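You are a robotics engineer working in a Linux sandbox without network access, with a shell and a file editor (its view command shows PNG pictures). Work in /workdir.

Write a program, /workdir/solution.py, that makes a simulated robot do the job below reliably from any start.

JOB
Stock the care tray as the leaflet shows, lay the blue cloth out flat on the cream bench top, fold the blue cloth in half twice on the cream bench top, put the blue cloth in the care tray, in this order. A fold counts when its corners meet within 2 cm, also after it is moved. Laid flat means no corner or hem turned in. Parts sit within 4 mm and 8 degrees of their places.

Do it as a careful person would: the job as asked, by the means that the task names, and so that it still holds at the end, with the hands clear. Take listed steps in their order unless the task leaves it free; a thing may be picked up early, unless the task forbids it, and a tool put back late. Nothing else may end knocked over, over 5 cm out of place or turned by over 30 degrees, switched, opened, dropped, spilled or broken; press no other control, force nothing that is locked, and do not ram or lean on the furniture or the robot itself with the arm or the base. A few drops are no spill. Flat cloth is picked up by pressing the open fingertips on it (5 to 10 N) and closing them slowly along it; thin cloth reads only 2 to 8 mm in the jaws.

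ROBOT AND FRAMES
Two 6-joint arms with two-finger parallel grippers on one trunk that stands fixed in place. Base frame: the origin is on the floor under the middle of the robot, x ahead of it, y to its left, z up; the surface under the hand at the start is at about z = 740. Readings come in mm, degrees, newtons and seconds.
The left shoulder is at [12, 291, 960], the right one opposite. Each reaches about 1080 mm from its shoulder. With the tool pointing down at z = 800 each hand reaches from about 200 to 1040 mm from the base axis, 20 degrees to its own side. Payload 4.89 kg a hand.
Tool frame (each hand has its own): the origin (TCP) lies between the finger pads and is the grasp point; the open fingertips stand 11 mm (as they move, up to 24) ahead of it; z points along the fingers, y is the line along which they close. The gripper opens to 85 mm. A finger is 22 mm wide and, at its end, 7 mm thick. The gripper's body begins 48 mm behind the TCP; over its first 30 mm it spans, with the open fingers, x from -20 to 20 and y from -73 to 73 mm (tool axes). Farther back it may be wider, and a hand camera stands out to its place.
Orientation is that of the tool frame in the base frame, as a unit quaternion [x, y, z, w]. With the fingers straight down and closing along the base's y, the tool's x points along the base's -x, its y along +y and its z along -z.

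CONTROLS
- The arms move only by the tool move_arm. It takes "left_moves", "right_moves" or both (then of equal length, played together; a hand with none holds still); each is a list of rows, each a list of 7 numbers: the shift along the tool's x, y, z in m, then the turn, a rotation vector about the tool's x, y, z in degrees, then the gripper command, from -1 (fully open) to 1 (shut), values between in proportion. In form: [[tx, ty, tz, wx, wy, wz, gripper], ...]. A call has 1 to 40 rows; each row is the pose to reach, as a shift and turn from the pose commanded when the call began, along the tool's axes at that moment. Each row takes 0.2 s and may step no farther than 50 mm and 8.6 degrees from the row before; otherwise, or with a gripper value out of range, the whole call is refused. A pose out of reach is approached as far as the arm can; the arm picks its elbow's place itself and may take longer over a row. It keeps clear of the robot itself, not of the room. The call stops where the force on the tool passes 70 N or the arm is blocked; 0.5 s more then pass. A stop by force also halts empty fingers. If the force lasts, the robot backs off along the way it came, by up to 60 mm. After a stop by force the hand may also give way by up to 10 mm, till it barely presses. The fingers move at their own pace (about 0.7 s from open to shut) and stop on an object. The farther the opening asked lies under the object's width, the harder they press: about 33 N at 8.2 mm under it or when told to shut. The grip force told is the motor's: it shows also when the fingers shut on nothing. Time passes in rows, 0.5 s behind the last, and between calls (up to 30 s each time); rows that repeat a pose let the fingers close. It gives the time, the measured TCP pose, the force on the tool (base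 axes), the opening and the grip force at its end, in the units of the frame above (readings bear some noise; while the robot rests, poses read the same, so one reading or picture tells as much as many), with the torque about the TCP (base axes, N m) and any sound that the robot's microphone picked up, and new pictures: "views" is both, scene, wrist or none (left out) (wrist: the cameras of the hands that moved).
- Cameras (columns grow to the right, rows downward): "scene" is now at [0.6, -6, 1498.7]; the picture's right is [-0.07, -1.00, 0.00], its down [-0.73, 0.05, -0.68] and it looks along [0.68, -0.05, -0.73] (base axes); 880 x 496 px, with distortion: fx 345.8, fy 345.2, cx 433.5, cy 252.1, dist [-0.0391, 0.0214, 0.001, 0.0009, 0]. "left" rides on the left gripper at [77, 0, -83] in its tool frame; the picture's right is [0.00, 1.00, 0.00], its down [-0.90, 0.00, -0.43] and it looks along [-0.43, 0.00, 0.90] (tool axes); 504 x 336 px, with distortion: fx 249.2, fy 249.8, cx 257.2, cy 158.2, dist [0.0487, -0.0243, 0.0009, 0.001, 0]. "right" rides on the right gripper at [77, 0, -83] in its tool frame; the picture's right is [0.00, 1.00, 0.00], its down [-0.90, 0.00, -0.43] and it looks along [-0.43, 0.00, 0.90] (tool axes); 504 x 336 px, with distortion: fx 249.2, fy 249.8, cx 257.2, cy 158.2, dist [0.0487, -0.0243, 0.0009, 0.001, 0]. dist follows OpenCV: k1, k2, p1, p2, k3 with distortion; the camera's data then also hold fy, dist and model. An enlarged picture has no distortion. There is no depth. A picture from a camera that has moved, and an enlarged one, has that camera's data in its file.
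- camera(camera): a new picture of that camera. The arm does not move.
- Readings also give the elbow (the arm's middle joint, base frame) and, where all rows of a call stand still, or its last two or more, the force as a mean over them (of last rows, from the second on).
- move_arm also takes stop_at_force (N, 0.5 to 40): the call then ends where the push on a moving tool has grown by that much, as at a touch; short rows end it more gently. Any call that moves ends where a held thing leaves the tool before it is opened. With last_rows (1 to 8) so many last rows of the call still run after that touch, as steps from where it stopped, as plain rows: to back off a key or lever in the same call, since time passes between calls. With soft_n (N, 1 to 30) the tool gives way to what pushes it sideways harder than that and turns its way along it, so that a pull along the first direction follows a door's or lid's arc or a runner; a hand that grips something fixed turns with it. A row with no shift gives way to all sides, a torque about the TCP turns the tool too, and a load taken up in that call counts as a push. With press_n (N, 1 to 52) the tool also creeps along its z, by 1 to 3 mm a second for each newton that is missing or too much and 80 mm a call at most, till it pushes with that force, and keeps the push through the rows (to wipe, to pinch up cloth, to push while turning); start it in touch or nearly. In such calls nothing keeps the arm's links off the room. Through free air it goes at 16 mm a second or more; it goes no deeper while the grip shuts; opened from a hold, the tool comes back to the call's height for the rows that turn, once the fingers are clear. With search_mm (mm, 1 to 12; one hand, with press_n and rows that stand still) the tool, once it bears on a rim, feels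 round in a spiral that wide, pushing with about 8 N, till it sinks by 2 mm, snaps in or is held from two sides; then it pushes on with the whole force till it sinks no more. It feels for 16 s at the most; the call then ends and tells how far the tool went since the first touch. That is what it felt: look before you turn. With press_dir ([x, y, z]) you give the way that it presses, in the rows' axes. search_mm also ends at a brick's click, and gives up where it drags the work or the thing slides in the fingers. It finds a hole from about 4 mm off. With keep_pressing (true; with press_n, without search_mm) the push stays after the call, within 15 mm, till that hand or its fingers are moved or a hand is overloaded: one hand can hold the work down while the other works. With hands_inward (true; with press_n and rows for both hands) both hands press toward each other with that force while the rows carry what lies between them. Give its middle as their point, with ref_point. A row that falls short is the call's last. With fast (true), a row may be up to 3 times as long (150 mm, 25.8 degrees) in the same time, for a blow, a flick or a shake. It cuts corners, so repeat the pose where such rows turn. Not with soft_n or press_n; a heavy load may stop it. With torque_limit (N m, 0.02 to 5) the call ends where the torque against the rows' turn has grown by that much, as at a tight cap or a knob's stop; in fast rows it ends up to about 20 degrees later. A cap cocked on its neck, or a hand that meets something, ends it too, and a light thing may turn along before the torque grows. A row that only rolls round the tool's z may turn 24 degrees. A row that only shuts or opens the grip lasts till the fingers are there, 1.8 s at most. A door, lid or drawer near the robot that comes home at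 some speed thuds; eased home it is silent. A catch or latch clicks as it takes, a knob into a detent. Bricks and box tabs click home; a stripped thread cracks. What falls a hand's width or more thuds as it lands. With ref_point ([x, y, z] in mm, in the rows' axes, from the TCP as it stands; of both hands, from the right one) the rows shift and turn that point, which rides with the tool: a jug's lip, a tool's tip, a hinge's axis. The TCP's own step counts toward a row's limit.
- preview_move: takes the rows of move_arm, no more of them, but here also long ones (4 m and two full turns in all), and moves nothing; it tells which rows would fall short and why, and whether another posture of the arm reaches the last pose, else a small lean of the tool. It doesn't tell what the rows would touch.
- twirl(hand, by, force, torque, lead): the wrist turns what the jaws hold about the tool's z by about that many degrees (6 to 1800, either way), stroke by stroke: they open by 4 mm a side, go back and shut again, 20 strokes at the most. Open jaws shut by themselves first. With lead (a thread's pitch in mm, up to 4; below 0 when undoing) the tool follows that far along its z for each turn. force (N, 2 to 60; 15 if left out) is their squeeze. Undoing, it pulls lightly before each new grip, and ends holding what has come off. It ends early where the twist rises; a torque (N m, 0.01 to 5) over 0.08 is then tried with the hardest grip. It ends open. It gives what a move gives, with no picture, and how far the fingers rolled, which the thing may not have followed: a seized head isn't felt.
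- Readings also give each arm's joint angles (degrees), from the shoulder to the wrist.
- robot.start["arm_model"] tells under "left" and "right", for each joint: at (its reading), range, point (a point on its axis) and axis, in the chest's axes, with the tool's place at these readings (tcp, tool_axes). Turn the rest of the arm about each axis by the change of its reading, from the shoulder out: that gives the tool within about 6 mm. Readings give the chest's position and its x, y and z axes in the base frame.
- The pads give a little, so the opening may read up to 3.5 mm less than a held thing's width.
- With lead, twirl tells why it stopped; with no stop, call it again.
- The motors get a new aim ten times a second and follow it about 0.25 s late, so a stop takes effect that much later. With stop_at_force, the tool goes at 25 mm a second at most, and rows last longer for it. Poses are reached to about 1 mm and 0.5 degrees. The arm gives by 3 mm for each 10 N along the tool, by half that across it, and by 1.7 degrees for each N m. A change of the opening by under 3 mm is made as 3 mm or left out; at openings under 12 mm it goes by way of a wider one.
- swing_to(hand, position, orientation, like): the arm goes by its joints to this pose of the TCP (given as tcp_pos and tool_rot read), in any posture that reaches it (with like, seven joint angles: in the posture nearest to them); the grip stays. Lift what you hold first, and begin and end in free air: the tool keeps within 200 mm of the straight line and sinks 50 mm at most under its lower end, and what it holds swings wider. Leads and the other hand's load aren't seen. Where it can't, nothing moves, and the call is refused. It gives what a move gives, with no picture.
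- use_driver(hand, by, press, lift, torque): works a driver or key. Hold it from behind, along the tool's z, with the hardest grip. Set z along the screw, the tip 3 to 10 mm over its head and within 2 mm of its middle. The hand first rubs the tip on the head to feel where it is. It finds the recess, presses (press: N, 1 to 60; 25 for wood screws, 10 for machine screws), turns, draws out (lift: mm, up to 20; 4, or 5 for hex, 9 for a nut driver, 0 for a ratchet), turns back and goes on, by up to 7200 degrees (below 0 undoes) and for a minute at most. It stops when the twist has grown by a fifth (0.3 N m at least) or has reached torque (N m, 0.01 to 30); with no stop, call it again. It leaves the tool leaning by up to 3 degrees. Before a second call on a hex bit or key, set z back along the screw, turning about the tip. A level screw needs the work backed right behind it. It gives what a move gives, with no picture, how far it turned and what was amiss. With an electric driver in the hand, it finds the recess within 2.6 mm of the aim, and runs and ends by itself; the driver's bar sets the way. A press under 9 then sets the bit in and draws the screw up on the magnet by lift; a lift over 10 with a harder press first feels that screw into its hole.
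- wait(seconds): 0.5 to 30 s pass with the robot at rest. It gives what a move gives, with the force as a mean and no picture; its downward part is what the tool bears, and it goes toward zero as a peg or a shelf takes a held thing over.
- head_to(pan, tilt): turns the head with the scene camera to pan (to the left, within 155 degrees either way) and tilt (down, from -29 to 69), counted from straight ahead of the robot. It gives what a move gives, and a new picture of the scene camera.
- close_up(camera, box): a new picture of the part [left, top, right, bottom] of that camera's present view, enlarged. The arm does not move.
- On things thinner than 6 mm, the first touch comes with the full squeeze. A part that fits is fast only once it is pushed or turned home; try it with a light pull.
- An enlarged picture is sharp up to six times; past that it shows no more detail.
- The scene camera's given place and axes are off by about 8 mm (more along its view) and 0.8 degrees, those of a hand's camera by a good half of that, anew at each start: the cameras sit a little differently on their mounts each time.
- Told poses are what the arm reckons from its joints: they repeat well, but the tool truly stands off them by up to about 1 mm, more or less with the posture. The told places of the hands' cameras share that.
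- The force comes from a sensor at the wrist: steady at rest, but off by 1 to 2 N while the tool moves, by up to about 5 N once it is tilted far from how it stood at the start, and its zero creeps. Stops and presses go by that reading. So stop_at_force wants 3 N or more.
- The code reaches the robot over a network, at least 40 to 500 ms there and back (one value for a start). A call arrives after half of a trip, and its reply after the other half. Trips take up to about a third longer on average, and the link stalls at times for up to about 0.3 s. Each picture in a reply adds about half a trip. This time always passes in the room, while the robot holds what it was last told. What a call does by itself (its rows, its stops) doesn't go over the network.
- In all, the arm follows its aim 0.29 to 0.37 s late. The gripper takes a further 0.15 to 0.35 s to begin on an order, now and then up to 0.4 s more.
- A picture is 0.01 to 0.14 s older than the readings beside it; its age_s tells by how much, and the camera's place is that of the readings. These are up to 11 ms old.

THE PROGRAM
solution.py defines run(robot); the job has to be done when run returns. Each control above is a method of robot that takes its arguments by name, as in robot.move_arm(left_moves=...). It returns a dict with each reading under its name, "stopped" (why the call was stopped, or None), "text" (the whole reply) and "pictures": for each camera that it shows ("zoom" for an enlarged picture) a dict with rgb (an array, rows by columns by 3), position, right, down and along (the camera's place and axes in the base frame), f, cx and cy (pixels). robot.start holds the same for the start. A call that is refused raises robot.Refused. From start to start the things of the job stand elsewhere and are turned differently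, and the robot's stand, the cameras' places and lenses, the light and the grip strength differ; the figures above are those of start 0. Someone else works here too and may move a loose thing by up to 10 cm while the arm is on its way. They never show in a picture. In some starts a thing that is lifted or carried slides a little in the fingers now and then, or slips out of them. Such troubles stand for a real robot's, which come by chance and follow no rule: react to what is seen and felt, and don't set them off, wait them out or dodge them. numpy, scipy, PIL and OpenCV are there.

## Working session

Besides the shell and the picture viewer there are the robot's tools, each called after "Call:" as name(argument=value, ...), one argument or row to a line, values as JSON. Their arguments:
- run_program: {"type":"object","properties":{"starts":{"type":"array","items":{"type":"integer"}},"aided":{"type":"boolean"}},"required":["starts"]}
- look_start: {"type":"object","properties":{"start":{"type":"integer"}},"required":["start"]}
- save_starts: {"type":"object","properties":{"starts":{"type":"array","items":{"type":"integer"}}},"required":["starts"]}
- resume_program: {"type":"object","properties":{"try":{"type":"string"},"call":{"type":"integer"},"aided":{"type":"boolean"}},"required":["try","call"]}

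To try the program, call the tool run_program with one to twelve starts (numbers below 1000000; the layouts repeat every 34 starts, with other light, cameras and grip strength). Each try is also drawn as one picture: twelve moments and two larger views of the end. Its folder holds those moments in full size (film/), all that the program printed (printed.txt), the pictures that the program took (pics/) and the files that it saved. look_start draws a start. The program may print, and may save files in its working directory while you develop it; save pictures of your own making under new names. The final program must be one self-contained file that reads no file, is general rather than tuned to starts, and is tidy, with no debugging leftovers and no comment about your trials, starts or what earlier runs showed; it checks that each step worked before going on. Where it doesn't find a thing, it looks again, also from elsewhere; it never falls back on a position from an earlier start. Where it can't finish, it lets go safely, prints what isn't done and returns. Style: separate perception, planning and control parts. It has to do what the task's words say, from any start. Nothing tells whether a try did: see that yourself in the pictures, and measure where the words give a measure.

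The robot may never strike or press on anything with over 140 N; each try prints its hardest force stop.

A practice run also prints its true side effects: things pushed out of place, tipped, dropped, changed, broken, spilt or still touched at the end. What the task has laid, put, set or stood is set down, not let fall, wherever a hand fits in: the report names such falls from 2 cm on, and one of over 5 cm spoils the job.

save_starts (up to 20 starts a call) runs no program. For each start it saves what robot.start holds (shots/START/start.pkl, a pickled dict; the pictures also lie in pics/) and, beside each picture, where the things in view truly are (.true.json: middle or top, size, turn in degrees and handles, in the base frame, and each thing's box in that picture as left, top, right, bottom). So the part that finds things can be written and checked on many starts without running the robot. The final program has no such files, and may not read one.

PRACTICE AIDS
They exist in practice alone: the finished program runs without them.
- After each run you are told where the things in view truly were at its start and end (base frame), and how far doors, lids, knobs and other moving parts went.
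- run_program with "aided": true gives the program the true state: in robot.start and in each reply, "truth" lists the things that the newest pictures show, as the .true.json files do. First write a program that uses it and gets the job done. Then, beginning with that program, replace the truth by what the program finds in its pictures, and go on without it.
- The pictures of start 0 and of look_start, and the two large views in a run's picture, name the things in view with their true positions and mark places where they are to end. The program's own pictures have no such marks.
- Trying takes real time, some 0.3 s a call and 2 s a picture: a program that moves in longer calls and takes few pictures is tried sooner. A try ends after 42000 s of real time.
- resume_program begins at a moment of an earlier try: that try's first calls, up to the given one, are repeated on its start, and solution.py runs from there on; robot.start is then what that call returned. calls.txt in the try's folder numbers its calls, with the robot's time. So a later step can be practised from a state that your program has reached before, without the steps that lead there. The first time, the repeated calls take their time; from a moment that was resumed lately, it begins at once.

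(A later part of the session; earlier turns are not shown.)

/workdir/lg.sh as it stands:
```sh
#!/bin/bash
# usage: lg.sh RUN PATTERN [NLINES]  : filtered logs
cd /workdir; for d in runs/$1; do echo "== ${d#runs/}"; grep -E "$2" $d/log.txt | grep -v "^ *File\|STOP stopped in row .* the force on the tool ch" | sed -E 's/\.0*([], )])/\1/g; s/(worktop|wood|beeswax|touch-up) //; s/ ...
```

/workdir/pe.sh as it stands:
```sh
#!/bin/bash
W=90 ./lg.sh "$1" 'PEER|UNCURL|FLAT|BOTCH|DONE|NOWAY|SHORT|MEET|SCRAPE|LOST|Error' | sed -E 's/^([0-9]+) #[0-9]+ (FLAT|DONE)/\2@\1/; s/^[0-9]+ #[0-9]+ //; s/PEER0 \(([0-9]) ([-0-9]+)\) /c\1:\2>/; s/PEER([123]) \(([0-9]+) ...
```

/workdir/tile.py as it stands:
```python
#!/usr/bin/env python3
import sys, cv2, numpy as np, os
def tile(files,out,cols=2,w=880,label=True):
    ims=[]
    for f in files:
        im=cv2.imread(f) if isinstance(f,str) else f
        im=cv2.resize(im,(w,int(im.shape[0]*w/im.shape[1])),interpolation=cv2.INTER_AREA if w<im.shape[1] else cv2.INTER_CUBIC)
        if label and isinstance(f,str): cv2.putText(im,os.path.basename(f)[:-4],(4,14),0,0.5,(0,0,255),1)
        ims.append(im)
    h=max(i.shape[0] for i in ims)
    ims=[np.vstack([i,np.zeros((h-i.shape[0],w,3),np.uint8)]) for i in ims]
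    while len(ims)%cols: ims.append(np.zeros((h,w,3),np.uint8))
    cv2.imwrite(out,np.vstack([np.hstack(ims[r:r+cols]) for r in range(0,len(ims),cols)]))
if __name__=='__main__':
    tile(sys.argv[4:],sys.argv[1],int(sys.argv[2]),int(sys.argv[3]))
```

```bash
cd /workdir && ./pe.sh '096_*'
```

```text
096_start121 c3:1>-5 c2:1>-3 c0:7>2 c1:8>4 FLAT@531    NOWAY right [400.3,-520.4,1060.1] [533.8,271.1,814] P1:1,2>2 P1:10,16>16 P2:4,5>4 P3:2,5>4 DONE@871 
096_start122 c3:2>0 c2:1>-3 c1:2>-2 c0:4>-1 FLAT@497 P1:5,5>5 P1:4,5>4 P2:4,8>5 P3:5,9>9 DONE@814 
096_start123 LOST 4.30 c1:1>-2 c0:1>-3 c3:4>0 c2:3>-2 SCRAPE c1:1>-4 c0:1>-3 c3:3>-1 c2:3>-1 FLAT@738 P1:11,13>12 P1:3,10>2 P2:14,15>9 P3:15,15>9 DONE@1050 
096_start124 c1:5>-4 c3:12>7 c0:6>2 c2:4>-1 FLAT@512 P1:4,4>4 P1:9,9>1    MEET now ((13 14 24) (22 13 24) (22 14 23)) (([761,157,812] [0,0,-1] -33) ([53    MEET goal ((2 14 24) (6 13 24) (10 14 23)) (([763,159,816] [0,0,-1] -33) ([531    SHORT {'left': '[-1.9,-1.6,-4.1]', 'right': '[-0.7,-0.9,-22.9]'} (right hand o P2:12,13>12 P3:14,15>9 DONE@852 
096_start125 SCRAPE SCRAPE SCRAPE SCRAPE SCRAPE SCRAPE c3:1>-3 c1:2>-2 c0:1>-2 c2:6>1 SCRAPE c0:5>1 c1:1>-4 c2:4>-1 c3:1>-3 FLAT@1310 P1:6,7>12 P1:4,9>8 P2:23,25>2 BOTCH ded in the tra LOST (2.40 0.80) 
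096_start126    NOWAY right [403,-521.3,1061.4] [689.6,353.8,813.8] c3:2>-2 c2:1>-4 c1:1>-4 c0:2>-2 FLAT@468 P1:7,16>7 P1:10,19>14 P2:10,14>6 P3:9,9>5 DONE@760 
096_start127 c3:1>1 c1:1>-4 c0:1>-4 c2:7>2 SCRAPE SCRAPE c1:1>-4 c3:1>-3 c0:1>-5 c2:5>1 FLAT@814 P1:4,8>1 P1:5,8>6 P2:12,12>13 P3:11,12>12 DONE@1098 
096_start128 c3:1>1 c2:4>-1 c1:15>11 UNCURL True c3:1>2 c2:4>-1 c1:12>7 c0:5>0 SCRAPE c2:3>-1 c1:11>6 c0:6>1 c3:1>-5 FLAT@807 P1:12,19>15 P1:2,3>1 P2:10,12>10 P3:11,11>11 DONE@1065 
096_start129 c1:1>-10 c0:1>-14 c3:1>-14 c2:4>8 SCRAPE SCRAPE c1:1>5 c0:3>-16 c2:4>-11 c3:1>-12 FLAT@781    NOWAY right [401.2,-520.8,1060.9] [616.1,302.9,814] P1:1,3>1 P1:15,24>19 BOTCH first fold do    NOWAY right [613.7,307.1,817] [400,-520,1060] SCRAPE 
096_start130 LOST 32.0 c0:1>-3 c1:1>-4 c3:1>-4 c2:6>2 FLAT@472 P1:6,8>7 P1:2,2>1 P2:10,14>12 P3:14,14>15 DONE@759 
096_start131 c2:1>-4 c1:1>-6 c3:1>-3 c0:6>0 FLAT@468    MEET now ((-11 6 24) (-1 6 23) (1 6 22)) (([903,366,812] [-0,0,-1] -3) ([519,2    MEET goal ((-14 6 24) (-3 6 23) (0 6 22)) (([903,366,812] [-0,0,-1] -3) ([516, P1:6,10>7 P1:4,5>4    MEET now ((7 14 24) (12 13 24) (15 14 23)) (([760,148,813] [-0,0,-1] -66) ([53    MEET goal ((4 14 24) (7 13 24) (11 14 23)) (([762,148,816] [0,0,-1] -66) ([532    NOWAY left [532.6,259,814.9] [448.6,288.1,841] P2:12,15>14 P3:10,13>12 DONE@762 
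096_start132    NOWAY right [398.3,-519.7,1061.2] [841.2,5.4,814] c1:15>8 UNCURL True c3:1>-2 c1:7>0 c0:5>0 c2:1>-2 SCRAPE    NOWAY right [397.1,-519.8,1059] [857,26.5,815.3] c3:1>-2 c1:8>2 c2:1>-3 c0:5>1 SCRAPE c3:1>-2 c2:6>6 c1:8>1 c0:5>1 SCRAPE c3:1>-2 c2:18>9 UNCURL True c3:1>-4 c1:2>-4 c0:5>1 c2:16>5 SCRAPE c3:1>-3 c2:15>5 c1:1>-6 c0:5>1 SCRAPE c3:1>-3 c2:18>8 UNCURL True c2:16>5 c3:1>-3 c1:1>-4 c0:6>2 SCRAPE
```

```bash
cd /workdir && W=170 ./lg.sh '096_start132' 'FACT|SCRAPE|SMOOTH|SPREAD|TRAIL|UNCURL|FLAT|STOCKED|NOWAY|NOHOVER' 150
```

```text
== 096_start132
225 #196 STOCKED
233 #201 TRAIL [642.6,159.9,742] 54.5 0.85 (left)
263 #212 SPREAD (([604.1,-1.5] 120.3 0.30) ([555.5,293.7] 90.7 0.90)) 299.3 True
309 #235 SPREAD (([713.6,99.2] 118 0.45) ([553.9,332.7] 58.2 0.90)) 282.8 True
349 #249 FACT 0.89 0.85 sides [273,263,266,278] skew 33.9 blunt [-2,11,-6,13]
349 #249 SMOOTH -0.06 (2 3) 19.0
374 #262 FACT 0.94 0.92 sides [277,281,261,274] skew 20.6 blunt [-2,7,-2,12]
374 #262 SMOOTH -266.7 (2 1) 19.0
399 #275 FACT 0.93 0.91 sides [270,279,272,279] skew 13.4 blunt [-2,8,-0,8]
399 #275 SMOOTH -86.9 (0 3) 19.0
402 #276    NOWAY right [398.3,-519.7,1061.2] [841.2,5.4,814]
425 #290 FACT 0.95 0.93 sides [289,283,265,286] skew 23 blunt [2,7,-1,8]
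425 #290 SMOOTH -266.3 (2 1) 19.0
452 #303 FACT 0.95 0.92 sides [282,282,270,286] skew 20.4 blunt [-1,7,1,10]
455 #306 UNCURL True
481 #319 FACT 0.96 0.93 sides [286,281,273,285] skew 18.5 blunt [-1,7,-0,4]
481 #319 SMOOTH 3.89 (2 3) 19.0
505 #332 FACT 0.95 0.93 sides [288,280,274,286] skew 15.6 blunt [2,7,2,4]
505 #332 SMOOTH 89.7 (2 1) 19.0
530 #345 FACT 0.96 0.93 sides [283,284,275,292] skew 9.52 blunt [-1,7,2,3]
530 #345 SMOOTH -180.5 (1 0) 19.0
553 #358 FACT 0.98 0.95 sides [288,283,275,291] skew 8.02 blunt [2,6,1,4]
553 #358 SMOOTH -85.1 (0 3) 19.0
577 #371 FACT 0.97 0.95 sides [288,286,270,294] skew 7.87 blunt [2,5,1,4]
608 #387 SCRAPE 5.41 () ()
608 #387 SPREAD (([579.9,-28.2] 90.4 0.93) ([578,265.8] 102 0.86)) 294 True
634 #398 FACT 0.95 0.92 sides [276,287,276,286] skew 6.78 blunt [-1,5,1,2]
634 #398 SMOOTH 4.73 (2 3) 19.0
660 #411 FACT 0.96 0.93 sides [289,286,277,286] skew 9.32 blunt [-1,6,1,3]
660 #411 SMOOTH -265.6 (2 1) 19.0
685 #424 FACT 0.96 0.94 sides [283,286,277,290] skew 8.22 blunt [-0,6,-0,4]
685 #424 SMOOTH -85 (0 3) 19.0
688 #425    NOWAY right [397.1,-519.8,1059] [857,26.5,815.3]
712 #439 FACT 0.95 0.93 sides [287,283,272,292] skew 14.9 blunt [-1,5,-1,5]
712 #439 SMOOTH -177.5 (1 0) 22.4
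736 #455 FACT 0.98 0.96 sides [289,284,276,291] skew 8.20 blunt [-1,5,-1,4]
762 #469 SCRAPE 4.98 () ()
762 #469 SPREAD (([826,300.8] 90.3 0.95) ([552.8,262.8] 98 0.91)) 275.9 True
795 #480 FACT 0.91 0.89 sides [290,261,264,285] skew 18.3 blunt [-1,5,-1,2]
795 #480 SMOOTH 6.39 (2 3) 19.0
820 #493 FACT 0.92 0.91 sides [288,266,263,288] skew 8.12 blunt [-0,5,3,3]
820 #493 SMOOTH -269.5 (2 1) 19.0
845 #506 FACT 0.93 0.91 sides [289,269,273,290] skew 6.72 blunt [-1,5,-0,1]
845 #506 SMOOTH -78.9 (3 0) 22.3
869 #519 FACT 0.95 0.93 sides [288,273,274,293] skew -0.63 blunt [-1,5,-1,1]
869 #519 SMOOTH -176.4 (1 0) 19.0
893 #532 FACT 0.97 0.95 sides [291,275,274,291] skew -0.49 blunt [-1,5,4,1]
919 #546 SCRAPE 4.99 () ()
919 #546 SPREAD (([608.5,0.6] 82.3 0.91) ([573.7,289.2] 92.9 0.97)) 290.7 True
957 #561 FACT 0.94 0.92 sides [281,278,267,284] skew 2.96 blunt [-1,5,6,-4]
957 #561 SMOOTH -178.4 (1 0) 19.0
981 #577 FACT 0.98 0.95 sides [289,277,274,290] skew -4.99 blunt [-1,4,6,-1]
981 #577 SMOOTH 7.50 (2 3) 24.1
1005 #590 FACT 0.96 0.93 sides [284,279,273,290] skew 7.70 blunt [-2,5,4,-2]
1005 #590 SMOOTH -269 (2 1) 20.7
1032 #603 FACT 0.98 0.96 sides [287,279,278,294] skew 4 blunt [-2,4,3,1]
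1032 #603 SMOOTH -85.2 (0 3) 19.0
1058 #616 FACT 1 0.98 sides [291,281,279,293] skew 0.81 blunt [-1,5,3,1]
1076 #624 UNCURL True
1092 #635 FACT 0.97 0.94 sides [284,279,272,290] skew 2.12 blunt [-0,5,-1,2]
1092 #635 SMOOTH -180.5 (1 0) 19.0
1118 #651 FACT 0.99 0.97 sides [290,281,276,291] skew -2.38 blunt [-0,5,2,1]
1118 #651 SMOOTH -266.8 (2 1) 19.0
1143 #664 FACT 0.98 0.95 sides [285,281,277,290] skew 5.42 blunt [-0,4,-2,1]
1143 #664 SMOOTH 6.57 (2 3) 19.0
1167 #677 FACT 0.98 0.96 sides [284,278,278,292] skew 5.86 blunt [-0,5,2,1]
1167 #677 SMOOTH -85.9 (0 3) 19.0
1190 #690 FACT 0.98 0.96 sides [290,277,274,294] skew 5.43 blunt [-1,4,-2,1]
1209 #702 SCRAPE 4.32 () ()
1209 #702 SPREAD (([546.3,26.8] 80.8 0.91) ([541.2,321] 92.8 0.99)) 294.2 True
1247 #716 FACT 0.95 0.93 sides [281,284,271,279] skew 0.52 blunt [-2,5,2,-3]
1247 #716 SMOOTH -178.3 (1 0) 19.0
1271 #732 FACT 0.99 0.96 sides [289,281,278,287] skew -3.52 blunt [-2,4,3,-0]
1271 #732 SMOOTH 7.11 (2 3) 19.0
1295 #745 FACT 0.97 0.94 sides [287,282,275,285] skew 2.06 blunt [-3,5,4,-1]
1295 #745 SMOOTH -267.8 (2 1) 20.5
1322 #758 FACT 0.98 0.95 sides [288,281,278,288] skew -2.16 blunt [-2,4,2,0]
1322 #758 SMOOTH -86.1 (0 3) 19.0
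1345 #771 FACT 0.98 0.96 sides [291,278,274,291] skew 0.03 blunt [-1,5,3,-0]
1361 #783 SCRAPE 4.96 () ()
1361 #783 SPREAD (([533.7,-9.4] 83.2 0.91) ([823,18] 102.4 0.70)) 290.6 True
1390 #794 FACT 0.92 0.91 sides [271,278,280,282] skew 5.42 blunt [-1,-1,4,0]
1390 #794 SMOOTH -176.3 (1 0) 19.0
1415 #810 FACT 0.97 0.95 sides [281,281,280,286] skew -5.50 blunt [-1,-0,3,2]
1415 #810 SMOOTH 3.08 (2 3) 19.0
1438 #823 FACT 0.98 0.96 sides [287,285,279,285] skew -4.09 blunt [-1,3,4,1]
1438 #823 SMOOTH -268.2 (2 1) 19.3
1465 #836 FACT 0.98 0.96 sides [284,283,279,292] skew -0.91 blunt [-1,2,2,3]
1465 #836 SMOOTH -86.7 (0 3) 19.0
1488 #849 FACT 0.99 0.97 sides [292,283,277,293] skew -2.79 blunt [-1,3,2,2]
1506 #857 UNCURL True
1521 #868 FACT 0.96 0.94 sides [283,281,274,286] skew -1.38 blunt [-1,1,-3,1]
1521 #868 SMOOTH -179.8 (1 0) 19.0
1545 #884 FACT 0.99 0.96 sides [291,282,277,289] skew -6.35 blunt [-1,3,3,2]
1545 #884 SMOOTH -267.3 (2 1) 19.0
1573 #897 FACT 0.98 0.96 sides [288,281,279,292] skew 0.46 blunt [-2,1,3,2]
1573 #897 SMOOTH 5.49 (2 3) 19.0
1597 #910 FACT 0.98 0.96 sides [290,284,278,288] skew -1.07 blunt [-1,3,3,2]
1597 #910 SMOOTH -87.9 (0 3) 19.0
1620 #923 FACT 0.98 0.96 sides [291,282,275,293] skew -1.74 blunt [-2,2,3,2]
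1638 #935 SCRAPE 2.51 () ()
1638 #935 SPREAD (([530.5,15.8] 81.7 0.91) ([526.8,308.5] 93.3 0.95)) 292.6 True
1676 #949 FACT 0.93 0.92 sides [280,286,262,281] skew 12.6 blunt [-1,3,3,-1]
1676 #949 SMOOTH -265.7 (2 1) 19.0
1701 #962 FACT 0.98 0.96 sides [288,283,277,290] skew 3.71 blunt [-1,3,-2,4]
1701 #962 SMOOTH -85.6 (0 3) 19.0
```

```bash
cd /workdir && W=150 ./lg.sh '096_start125' 'FACT|SCRAPE|SPREAD|TRAIL|UNCURL|FLAT|STOCKED|NOWAY|NOHOVER|GAP f|GAP st|BOTCH' 150
```

```text
== 096_start125
200 #193 STOCKED
208 #198 TRAIL [734.2,344.2,742] 59.7 0.85 (left)
234 #209 SPREAD (([749.9,183.8] 130.8 0.12) ([758.5,407.9] 95.6 0.90)) 224.3 True
271 #224 FACT 0.80 0.78 sides [165,256,279,279] skew 56.1 blunt [-3,1,12,1]
271 #224 SPREAD (([643.8,155.8] 88.7 0.76) ([735.8,422.5] 97.5 0.88)) 282.1 True
315 #242 FACT 0.89 0.87 sides [282,285,281,242] skew 2.12 blunt [4,5,5,-0]
339 #258 FACT 0.92 0.91 sides [279,285,285,259] skew 10.4 blunt [4,6,6,2]
364 #271 FACT 0.94 0.93 sides [258,288,290,282] skew -11.5 blunt [3,5,4,5]
390 #287 FACT 0.93 0.92 sides [283,288,288,258] skew 9.77 blunt [5,4,6,3]
412 #300 FACT 0.94 0.92 sides [286,289,286,260] skew 10.9 blunt [4,4,5,2]
412 #300 SCRAPE 5.32 () ()
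412 #300 SPREAD (([736.5,89.9] 101.7 0.87) ([947.5,283.5] 100.4 0.89)) 286.4 True
438 #311 FACT 0.88 0.87 sides [257,280,283,289] skew -0.31 blunt [2,-1,-3,5]
460 #324 FACT 0.93 0.92 sides [290,289,287,260] skew 7.44 blunt [5,-3,5,1]
483 #337 FACT 0.94 0.93 sides [260,291,292,286] skew -6.64 blunt [1,4,-1,5]
507 #353 FACT 0.93 0.91 sides [259,288,291,288] skew -2.87 blunt [2,4,-2,4]
530 #366 FACT 0.94 0.92 sides [291,291,287,260] skew 4.89 blunt [5,-2,4,1]
530 #366 SCRAPE 5.04 () ()
530 #366 SPREAD (([742.1,77.1] 100.2 0.84) ([558,262] 95.2 0.93)) 260.9 True
556 #377 FACT 0.89 0.88 sides [288,293,274,250] skew 2.93 blunt [1,-2,5,-1]
581 #393 FACT 0.92 0.91 sides [288,290,286,259] skew 1.23 blunt [1,-3,3,3]
606 #406 FACT 0.94 0.93 sides [291,293,285,261] skew 7.14 blunt [2,-1,2,3]
627 #419 FACT 0.95 0.93 sides [292,291,287,262] skew 11.2 blunt [2,-1,2,2]
648 #432 FACT 0.95 0.93 sides [292,292,287,260] skew 7.68 blunt [4,-1,2,1]
648 #432 SCRAPE 3.89 () ()
648 #432 SPREAD (([748.3,462.2] 96.2 0.88) ([558.4,246.6] 95.9 0.89)) 287.3 True
692 #452 FACT 0.90 0.88 sides [294,285,280,244] skew 0.08 blunt [3,-2,13,1]
721 #471 FACT 0.92 0.90 sides [287,286,283,261] skew 3.39 blunt [2,-1,13,2]
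746 #484 FACT 0.94 0.92 sides [259,293,290,284] skew -7.37 blunt [2,3,-1,7]
770 #500 FACT 0.93 0.91 sides [290,289,286,258] skew 6.34 blunt [3,-2,7,3]
792 #513 FACT 0.94 0.92 sides [293,289,285,261] skew 5.17 blunt [4,-1,6,2]
792 #513 SCRAPE 6.19 () ()
792 #513 SPREAD (([735.1,89.9] 97.6 0.84) ([955.7,282.8] 84.8 0.94)) 293 True
816 #524 FACT 0.88 0.87 sides [279,282,289,257] skew -0.55 blunt [-2,-3,5,3]
839 #537 FACT 0.93 0.92 sides [292,291,286,259] skew 5.06 blunt [5,-2,5,1]
865 #550 FACT 0.94 0.92 sides [258,290,291,287] skew -5.05 blunt [2,5,-2,4]
892 #566 FACT 0.92 0.91 sides [288,292,286,258] skew 1.61 blunt [5,-2,6,2]
913 #579 FACT 0.93 0.91 sides [290,292,286,260] skew 4.52 blunt [4,-2,6,2]
913 #579 SCRAPE 5.69 () ()
913 #579 SPREAD (([732.6,76.7] 96.6 0.89) ([953.5,264.8] 79.4 0.84)) 290.2 True
940 #590 FACT 0.90 0.88 sides [287,287,289,253] skew 0.10 blunt [0,-5,4,2]
963 #603 FACT 0.93 0.92 sides [291,289,287,261] skew 6.42 blunt [4,-3,4,2]
989 #616 FACT 0.94 0.93 sides [260,293,292,286] skew -7.82 blunt [2,3,-2,5]
1015 #632 FACT 0.93 0.92 sides [290,292,287,259] skew 5.27 blunt [3,-3,7,3]
1038 #645 FACT 0.93 0.91 sides [291,291,286,260] skew 3.94 blunt [3,-3,6,2]
1038 #645 SCRAPE 5.83 () ()
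1038 #645 SPREAD (([949,250.7] 78 0.85) ([754.7,468] 96.8 0.88)) 291.5 False
1038 #645 SPREAD (([552.9,267] 96.6 0.93) ([722.2,68.8] 96.9 0.88)) 260.7 True
1078 #660 FACT 0.89 0.87 sides [292,279,241,278] skew -1 blunt [-1,3,-4,3]
1105 #679 FACT 0.96 0.93 sides [292,288,261,292] skew -11.8 blunt [-1,2,1,2]
1128 #695 FACT 0.96 0.94 sides [292,292,288,260] skew 11.1 blunt [3,-1,3,2]
1152 #708 FACT 0.96 0.94 sides [293,292,290,257] skew 9.82 blunt [3,-1,2,2]
1177 #724 FACT 0.96 0.94 sides [293,291,289,260] skew 11.9 blunt [3,-1,3,2]
1197 #737 SCRAPE 3.02 () ()
1197 #737 SPREAD (([756.2,66.7] 82.3 0.93) ([944.2,287.5] 96.8 0.88)) 290 True
1230 #751 FACT 0.98 0.96 sides [276,271,287,287] skew 7.12 blunt [4,6,8,2]
1261 #767 FACT 1.01 0.99 sides [288,286,286,289] skew -1.23 blunt [4,5,7,3]
1294 #789 FACT 1.02 1 sides [285,289,287,292] skew -0.82 blunt [4,4,6,3]
1310 #801 FLAT
1336 #812 FACT 1 0.98 sides [287,286,282,290] skew 2.80 blunt [4,5,8,4]
1358 #826 FACT 1.01 0.99 sides [287,288,286,284] skew 1.56 blunt [5,5,7,3]
1393 #845 GAP fold ((7 [6,-2,4]) (9 [-0,4,8])) sil [293,148,297,142] [288,146,297,141] 8.49
1490 #898 GAP fold 25 [0,3,2,1] [[2,-5,0],[21,-9,3],[20,-10,11]] sil [151,152,152,153] [143,158,150,153] 7.06
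1584 #946 GAP stow ((81 [-30,75,0]) (7 [3,0,6])) sil [165,148,150,143] [161,148,145,141] 12.0
1584 #946 BOTCHED it does not lie folded in the tray
1586 #949 TRAIL [789.2,-5.9,742] 95.1 0.86 None
1586 #949 TRAIL [641.7,-19.2,742] 93.4 0.80 (left)
1619 #961 TRAIL [730.5,216.8,742] 92.4 0.90 (left)
1654 #973 SPREAD (([593.1,95.4] 71.4 0.30) ([799.9,292.4] 86.2 0.88)) 285.5 True
1690 #987 SPREAD (([699.8,177.7] 116.6 0.31) ([873.7,374] 102 0.65)) 262.2 True
```

```bash
cd /workdir && ls runs/096_start125/cl_*.png | wc -l; ls runs/096_start132/cl_*.png | wc -l; ls runs/096_start129/cl_*.png | wc -l; python3 tile.py v/a.png 4 480 runs/096_start125/cl_{02,03,08,17}.png runs/096_start132/cl_{02,03,12,27}.png; W=150 ./lg.sh '096_start129' 'FACT|SCRAPE|SPREAD|TRAIL|UNCURL|FLAT|STOCKED|NOHOVER|GAP f|GAP st|BOTCH' 150
```

```text
54
50
50
== 096_start129
198 #190 STOCKED
208 #195 TRAIL [776.2,478.6,742] 63.6 0.85 (left)
245 #207 TRAIL [619.8,435.4,742] 88.5 0.90 (left)
278 #219 SPREAD (([564.3,193.1] 101.9 0.95) ([761.1,478.2] 180 0.02)) 346.5 True
323 #238 SPREAD (([772.4,163.2] 29.5 0.95) ([698.7,423.6] 107 0.73)) 270.6 True
363 #256 FACT 0.89 0.90 sides [267,260,271,265] skew 37.9 blunt [-1,22,5,-1]
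389 #272 FACT 0.96 0.97 sides [274,262,282,287] skew 25.1 blunt [-0,25,4,-1]
414 #285 FACT 0.96 0.97 sides [269,266,280,285] skew 30.5 blunt [-1,25,6,-0]
440 #301 FACT 0.97 0.98 sides [279,260,282,288] skew 24.8 blunt [-1,20,6,1]
465 #317 FACT 0.97 0.97 sides [277,263,283,288] skew 23.9 blunt [-1,22,6,1]
480 #329 SCRAPE 21.5 (179.1 191.1 167.1 155.1) (False True)
510 #340 FACT 0.95 0.96 sides [264,276,285,269] skew -34.5 blunt [25,7,-1,-0]
532 #351 FACT 0.84 0.86 sides [242,281,248,275] skew -8.81 blunt [9,7,-0,3]
548 #359 FACT 0.84 0.86 sides [242,281,256,269] skew -8.83 blunt [8,8,-0,7]
566 #367 FACT 0.84 0.86 sides [242,280,248,275] skew -8.58 blunt [9,7,0,4]
584 #375 FACT 0.84 0.86 sides [242,281,256,270] skew -9.07 blunt [8,7,1,6]
601 #383 FACT 0.84 0.86 sides [243,280,256,269] skew -9.01 blunt [8,8,1,7]
619 #391 FACT 0.84 0.86 sides [243,280,256,269] skew -9.49 blunt [8,7,1,6]
619 #391 SCRAPE 7.86 () ()
619 #391 SPREAD (([756.3,165.1] 110.5 0.57) ([758.4,445.5] 95.2 0.96)) 280.5 True
660 #406 FACT 0.91 0.92 sides [278,262,278,290] skew -10.7 blunt [3,2,3,-1]
686 #419 FACT 0.95 0.96 sides [283,275,283,285] skew -16 blunt [3,6,4,-0]
712 #435 FACT 0.98 0.99 sides [286,276,286,289] skew -12.3 blunt [3,4,-3,2]
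738 #448 FACT 0.97 0.99 sides [284,281,285,287] skew -13.4 blunt [3,4,3,1]
764 #464 FACT 0.98 0.99 sides [287,281,284,287] skew -16.1 blunt [5,1,-3,1]
781 #476 FLAT
813 #489 FACT 0.97 0.98 sides [285,283,281,287] skew -15.6 blunt [5,-0,-2,1]
835 #500 FACT 0.96 0.97 sides [276,281,285,285] skew -20.2 blunt [8,-0,-2,1]
851 #508 FACT 0.97 0.97 sides [278,281,285,284] skew -20.3 blunt [9,-0,-2,1]
869 #516 FACT 0.97 0.97 sides [276,281,286,285] skew -20.4 blunt [9,0,-2,1]
891 #527 FACT 0.97 0.99 sides [284,282,280,287] skew -15 blunt [4,1,-1,1]
913 #538 FACT 0.96 0.97 sides [276,281,286,282] skew -19.8 blunt [9,-0,-1,1]
928 #546 FACT 0.97 0.97 sides [276,281,286,283] skew -20.2 blunt [8,-0,-1,1]
952 #557 FACT 0.97 0.98 sides [285,282,280,286] skew -14.4 blunt [5,1,-2,1]
973 #568 FACT 0.96 0.97 sides [275,282,285,283] skew -20.9 blunt [8,1,-2,1]
1012 #587 GAP fold ((3 [1,-0,3]) (24 [-15,2,19])) sil [288,143,293,138] [289,139,296,129] 4.56
1020 #593 BOTCHED the corners of the first fold do not meet
1024 #596 SPREAD (([665.1,149.4] 95.7 0.93) ([647.9,442.1] 97.2 0.95)) 293.1 True
1063 #610 SPREAD (([688.4,241.5] 93.9 0.73) ([824,483.4] 127.4 0.37)) 277.3 True
1099 #624 SPREAD (([774.7,167.2] 50 0.73) ([791.2,446] 121.9 0.21)) 279.3 True
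1154 #651 TRAIL [524.2,328.6,742] 63 0.85 (left)
1182 #662 SPREAD (([665.2,460.5] 108.9 0.90) ([556.2,220.6] 109.8 0.46)) 263.5 True
1229 #682 SPREAD (([603.1,268.6] 101.5 0.66) ([818,419.2] 88.6 0.86)) 262.4 True
1265 #696 FACT 0.82 0.84 sides [226,258,264,270] skew 34 blunt [-4,3,-3,14]
1265 #696 SPREAD (([588.5,301.3] 87 0.77) ([788.7,192.9] 95.1 0.66)) 227.7 True
1310 #714 SPREAD (([889.2,342.5] 121.3 0.36) ([688.5,540.9] 97.1 0.77)) 282.2 False
1310 #714 SPREAD (([725.3,202.9] 138.9 0.12) ([688.5,540.9] 97.1 0.77)) 340 True
1357 #735 TRAIL [736.4,574.2,742] 37.9 0.77 (left)
1387 #746 SPREAD (([577.3,164.8] 25.7 0.95) ([709.5,474] 180 0.02)) 336.3 True
1427 #764 SPREAD (([751.2,178.4] 47.6 0.95) ([798.9,445.4] 116.1 0.49)) 271.3 True
1472 #786 FACT 0.80 0.81 sides [264,238,257,276] skew 59.8 blunt [-4,22,2,-1]
1472 #786 SPREAD (([927.6,406.3] 97.1 0.71) ([718.8,554.5] 97 0.66)) 256 False
1472 #786 SPREAD (([539.2,344.7] 39.8 0.95) ([792.5,231.3] 143.5 0.05)) 277.6 True
1518 #804 FACT 0.83 0.84 sides [265,283,274,190] skew 90.5 blunt [10,1,-0,23]
1518 #804 SPREAD (([870.9,313.6] 97.4 0.83) ([713.7,549.9] 81.4 0.95)) 283.7 False
1518 #804 SPREAD (([663.1,152.6] 103.9 0.60) ([870.9,313.6] 97.4 0.83)) 262.9 True
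1555 #818 FACT 0.85 0.87 sides [238,259,283,259] skew -33.2 blunt [10,-1,0,-2]
1582 #831 FACT 0.91 0.92 sides [249,273,283,261] skew -30.5 blunt [14,-6,4,-2]
1613 #847 FACT 0.94 0.94 sides [265,276,285,259] skew -47 blunt [9,8,2,-2]
1640 #863 FACT 0.93 0.93 sides [264,272,285,263] skew -39.5 blunt [18,-0,2,-1]
1640 #863 SCRAPE 17.8 (179.1 191.1 167.1 155.1) (True True)
1666 #874 FACT 0.94 0.94 sides [266,278,280,263] skew -43.9 blunt [4,7,2,-1]
1689 #885 FACT 0.80 0.81 sides [220,279,239,273] skew -31.8 blunt [13,7,4,5]
```

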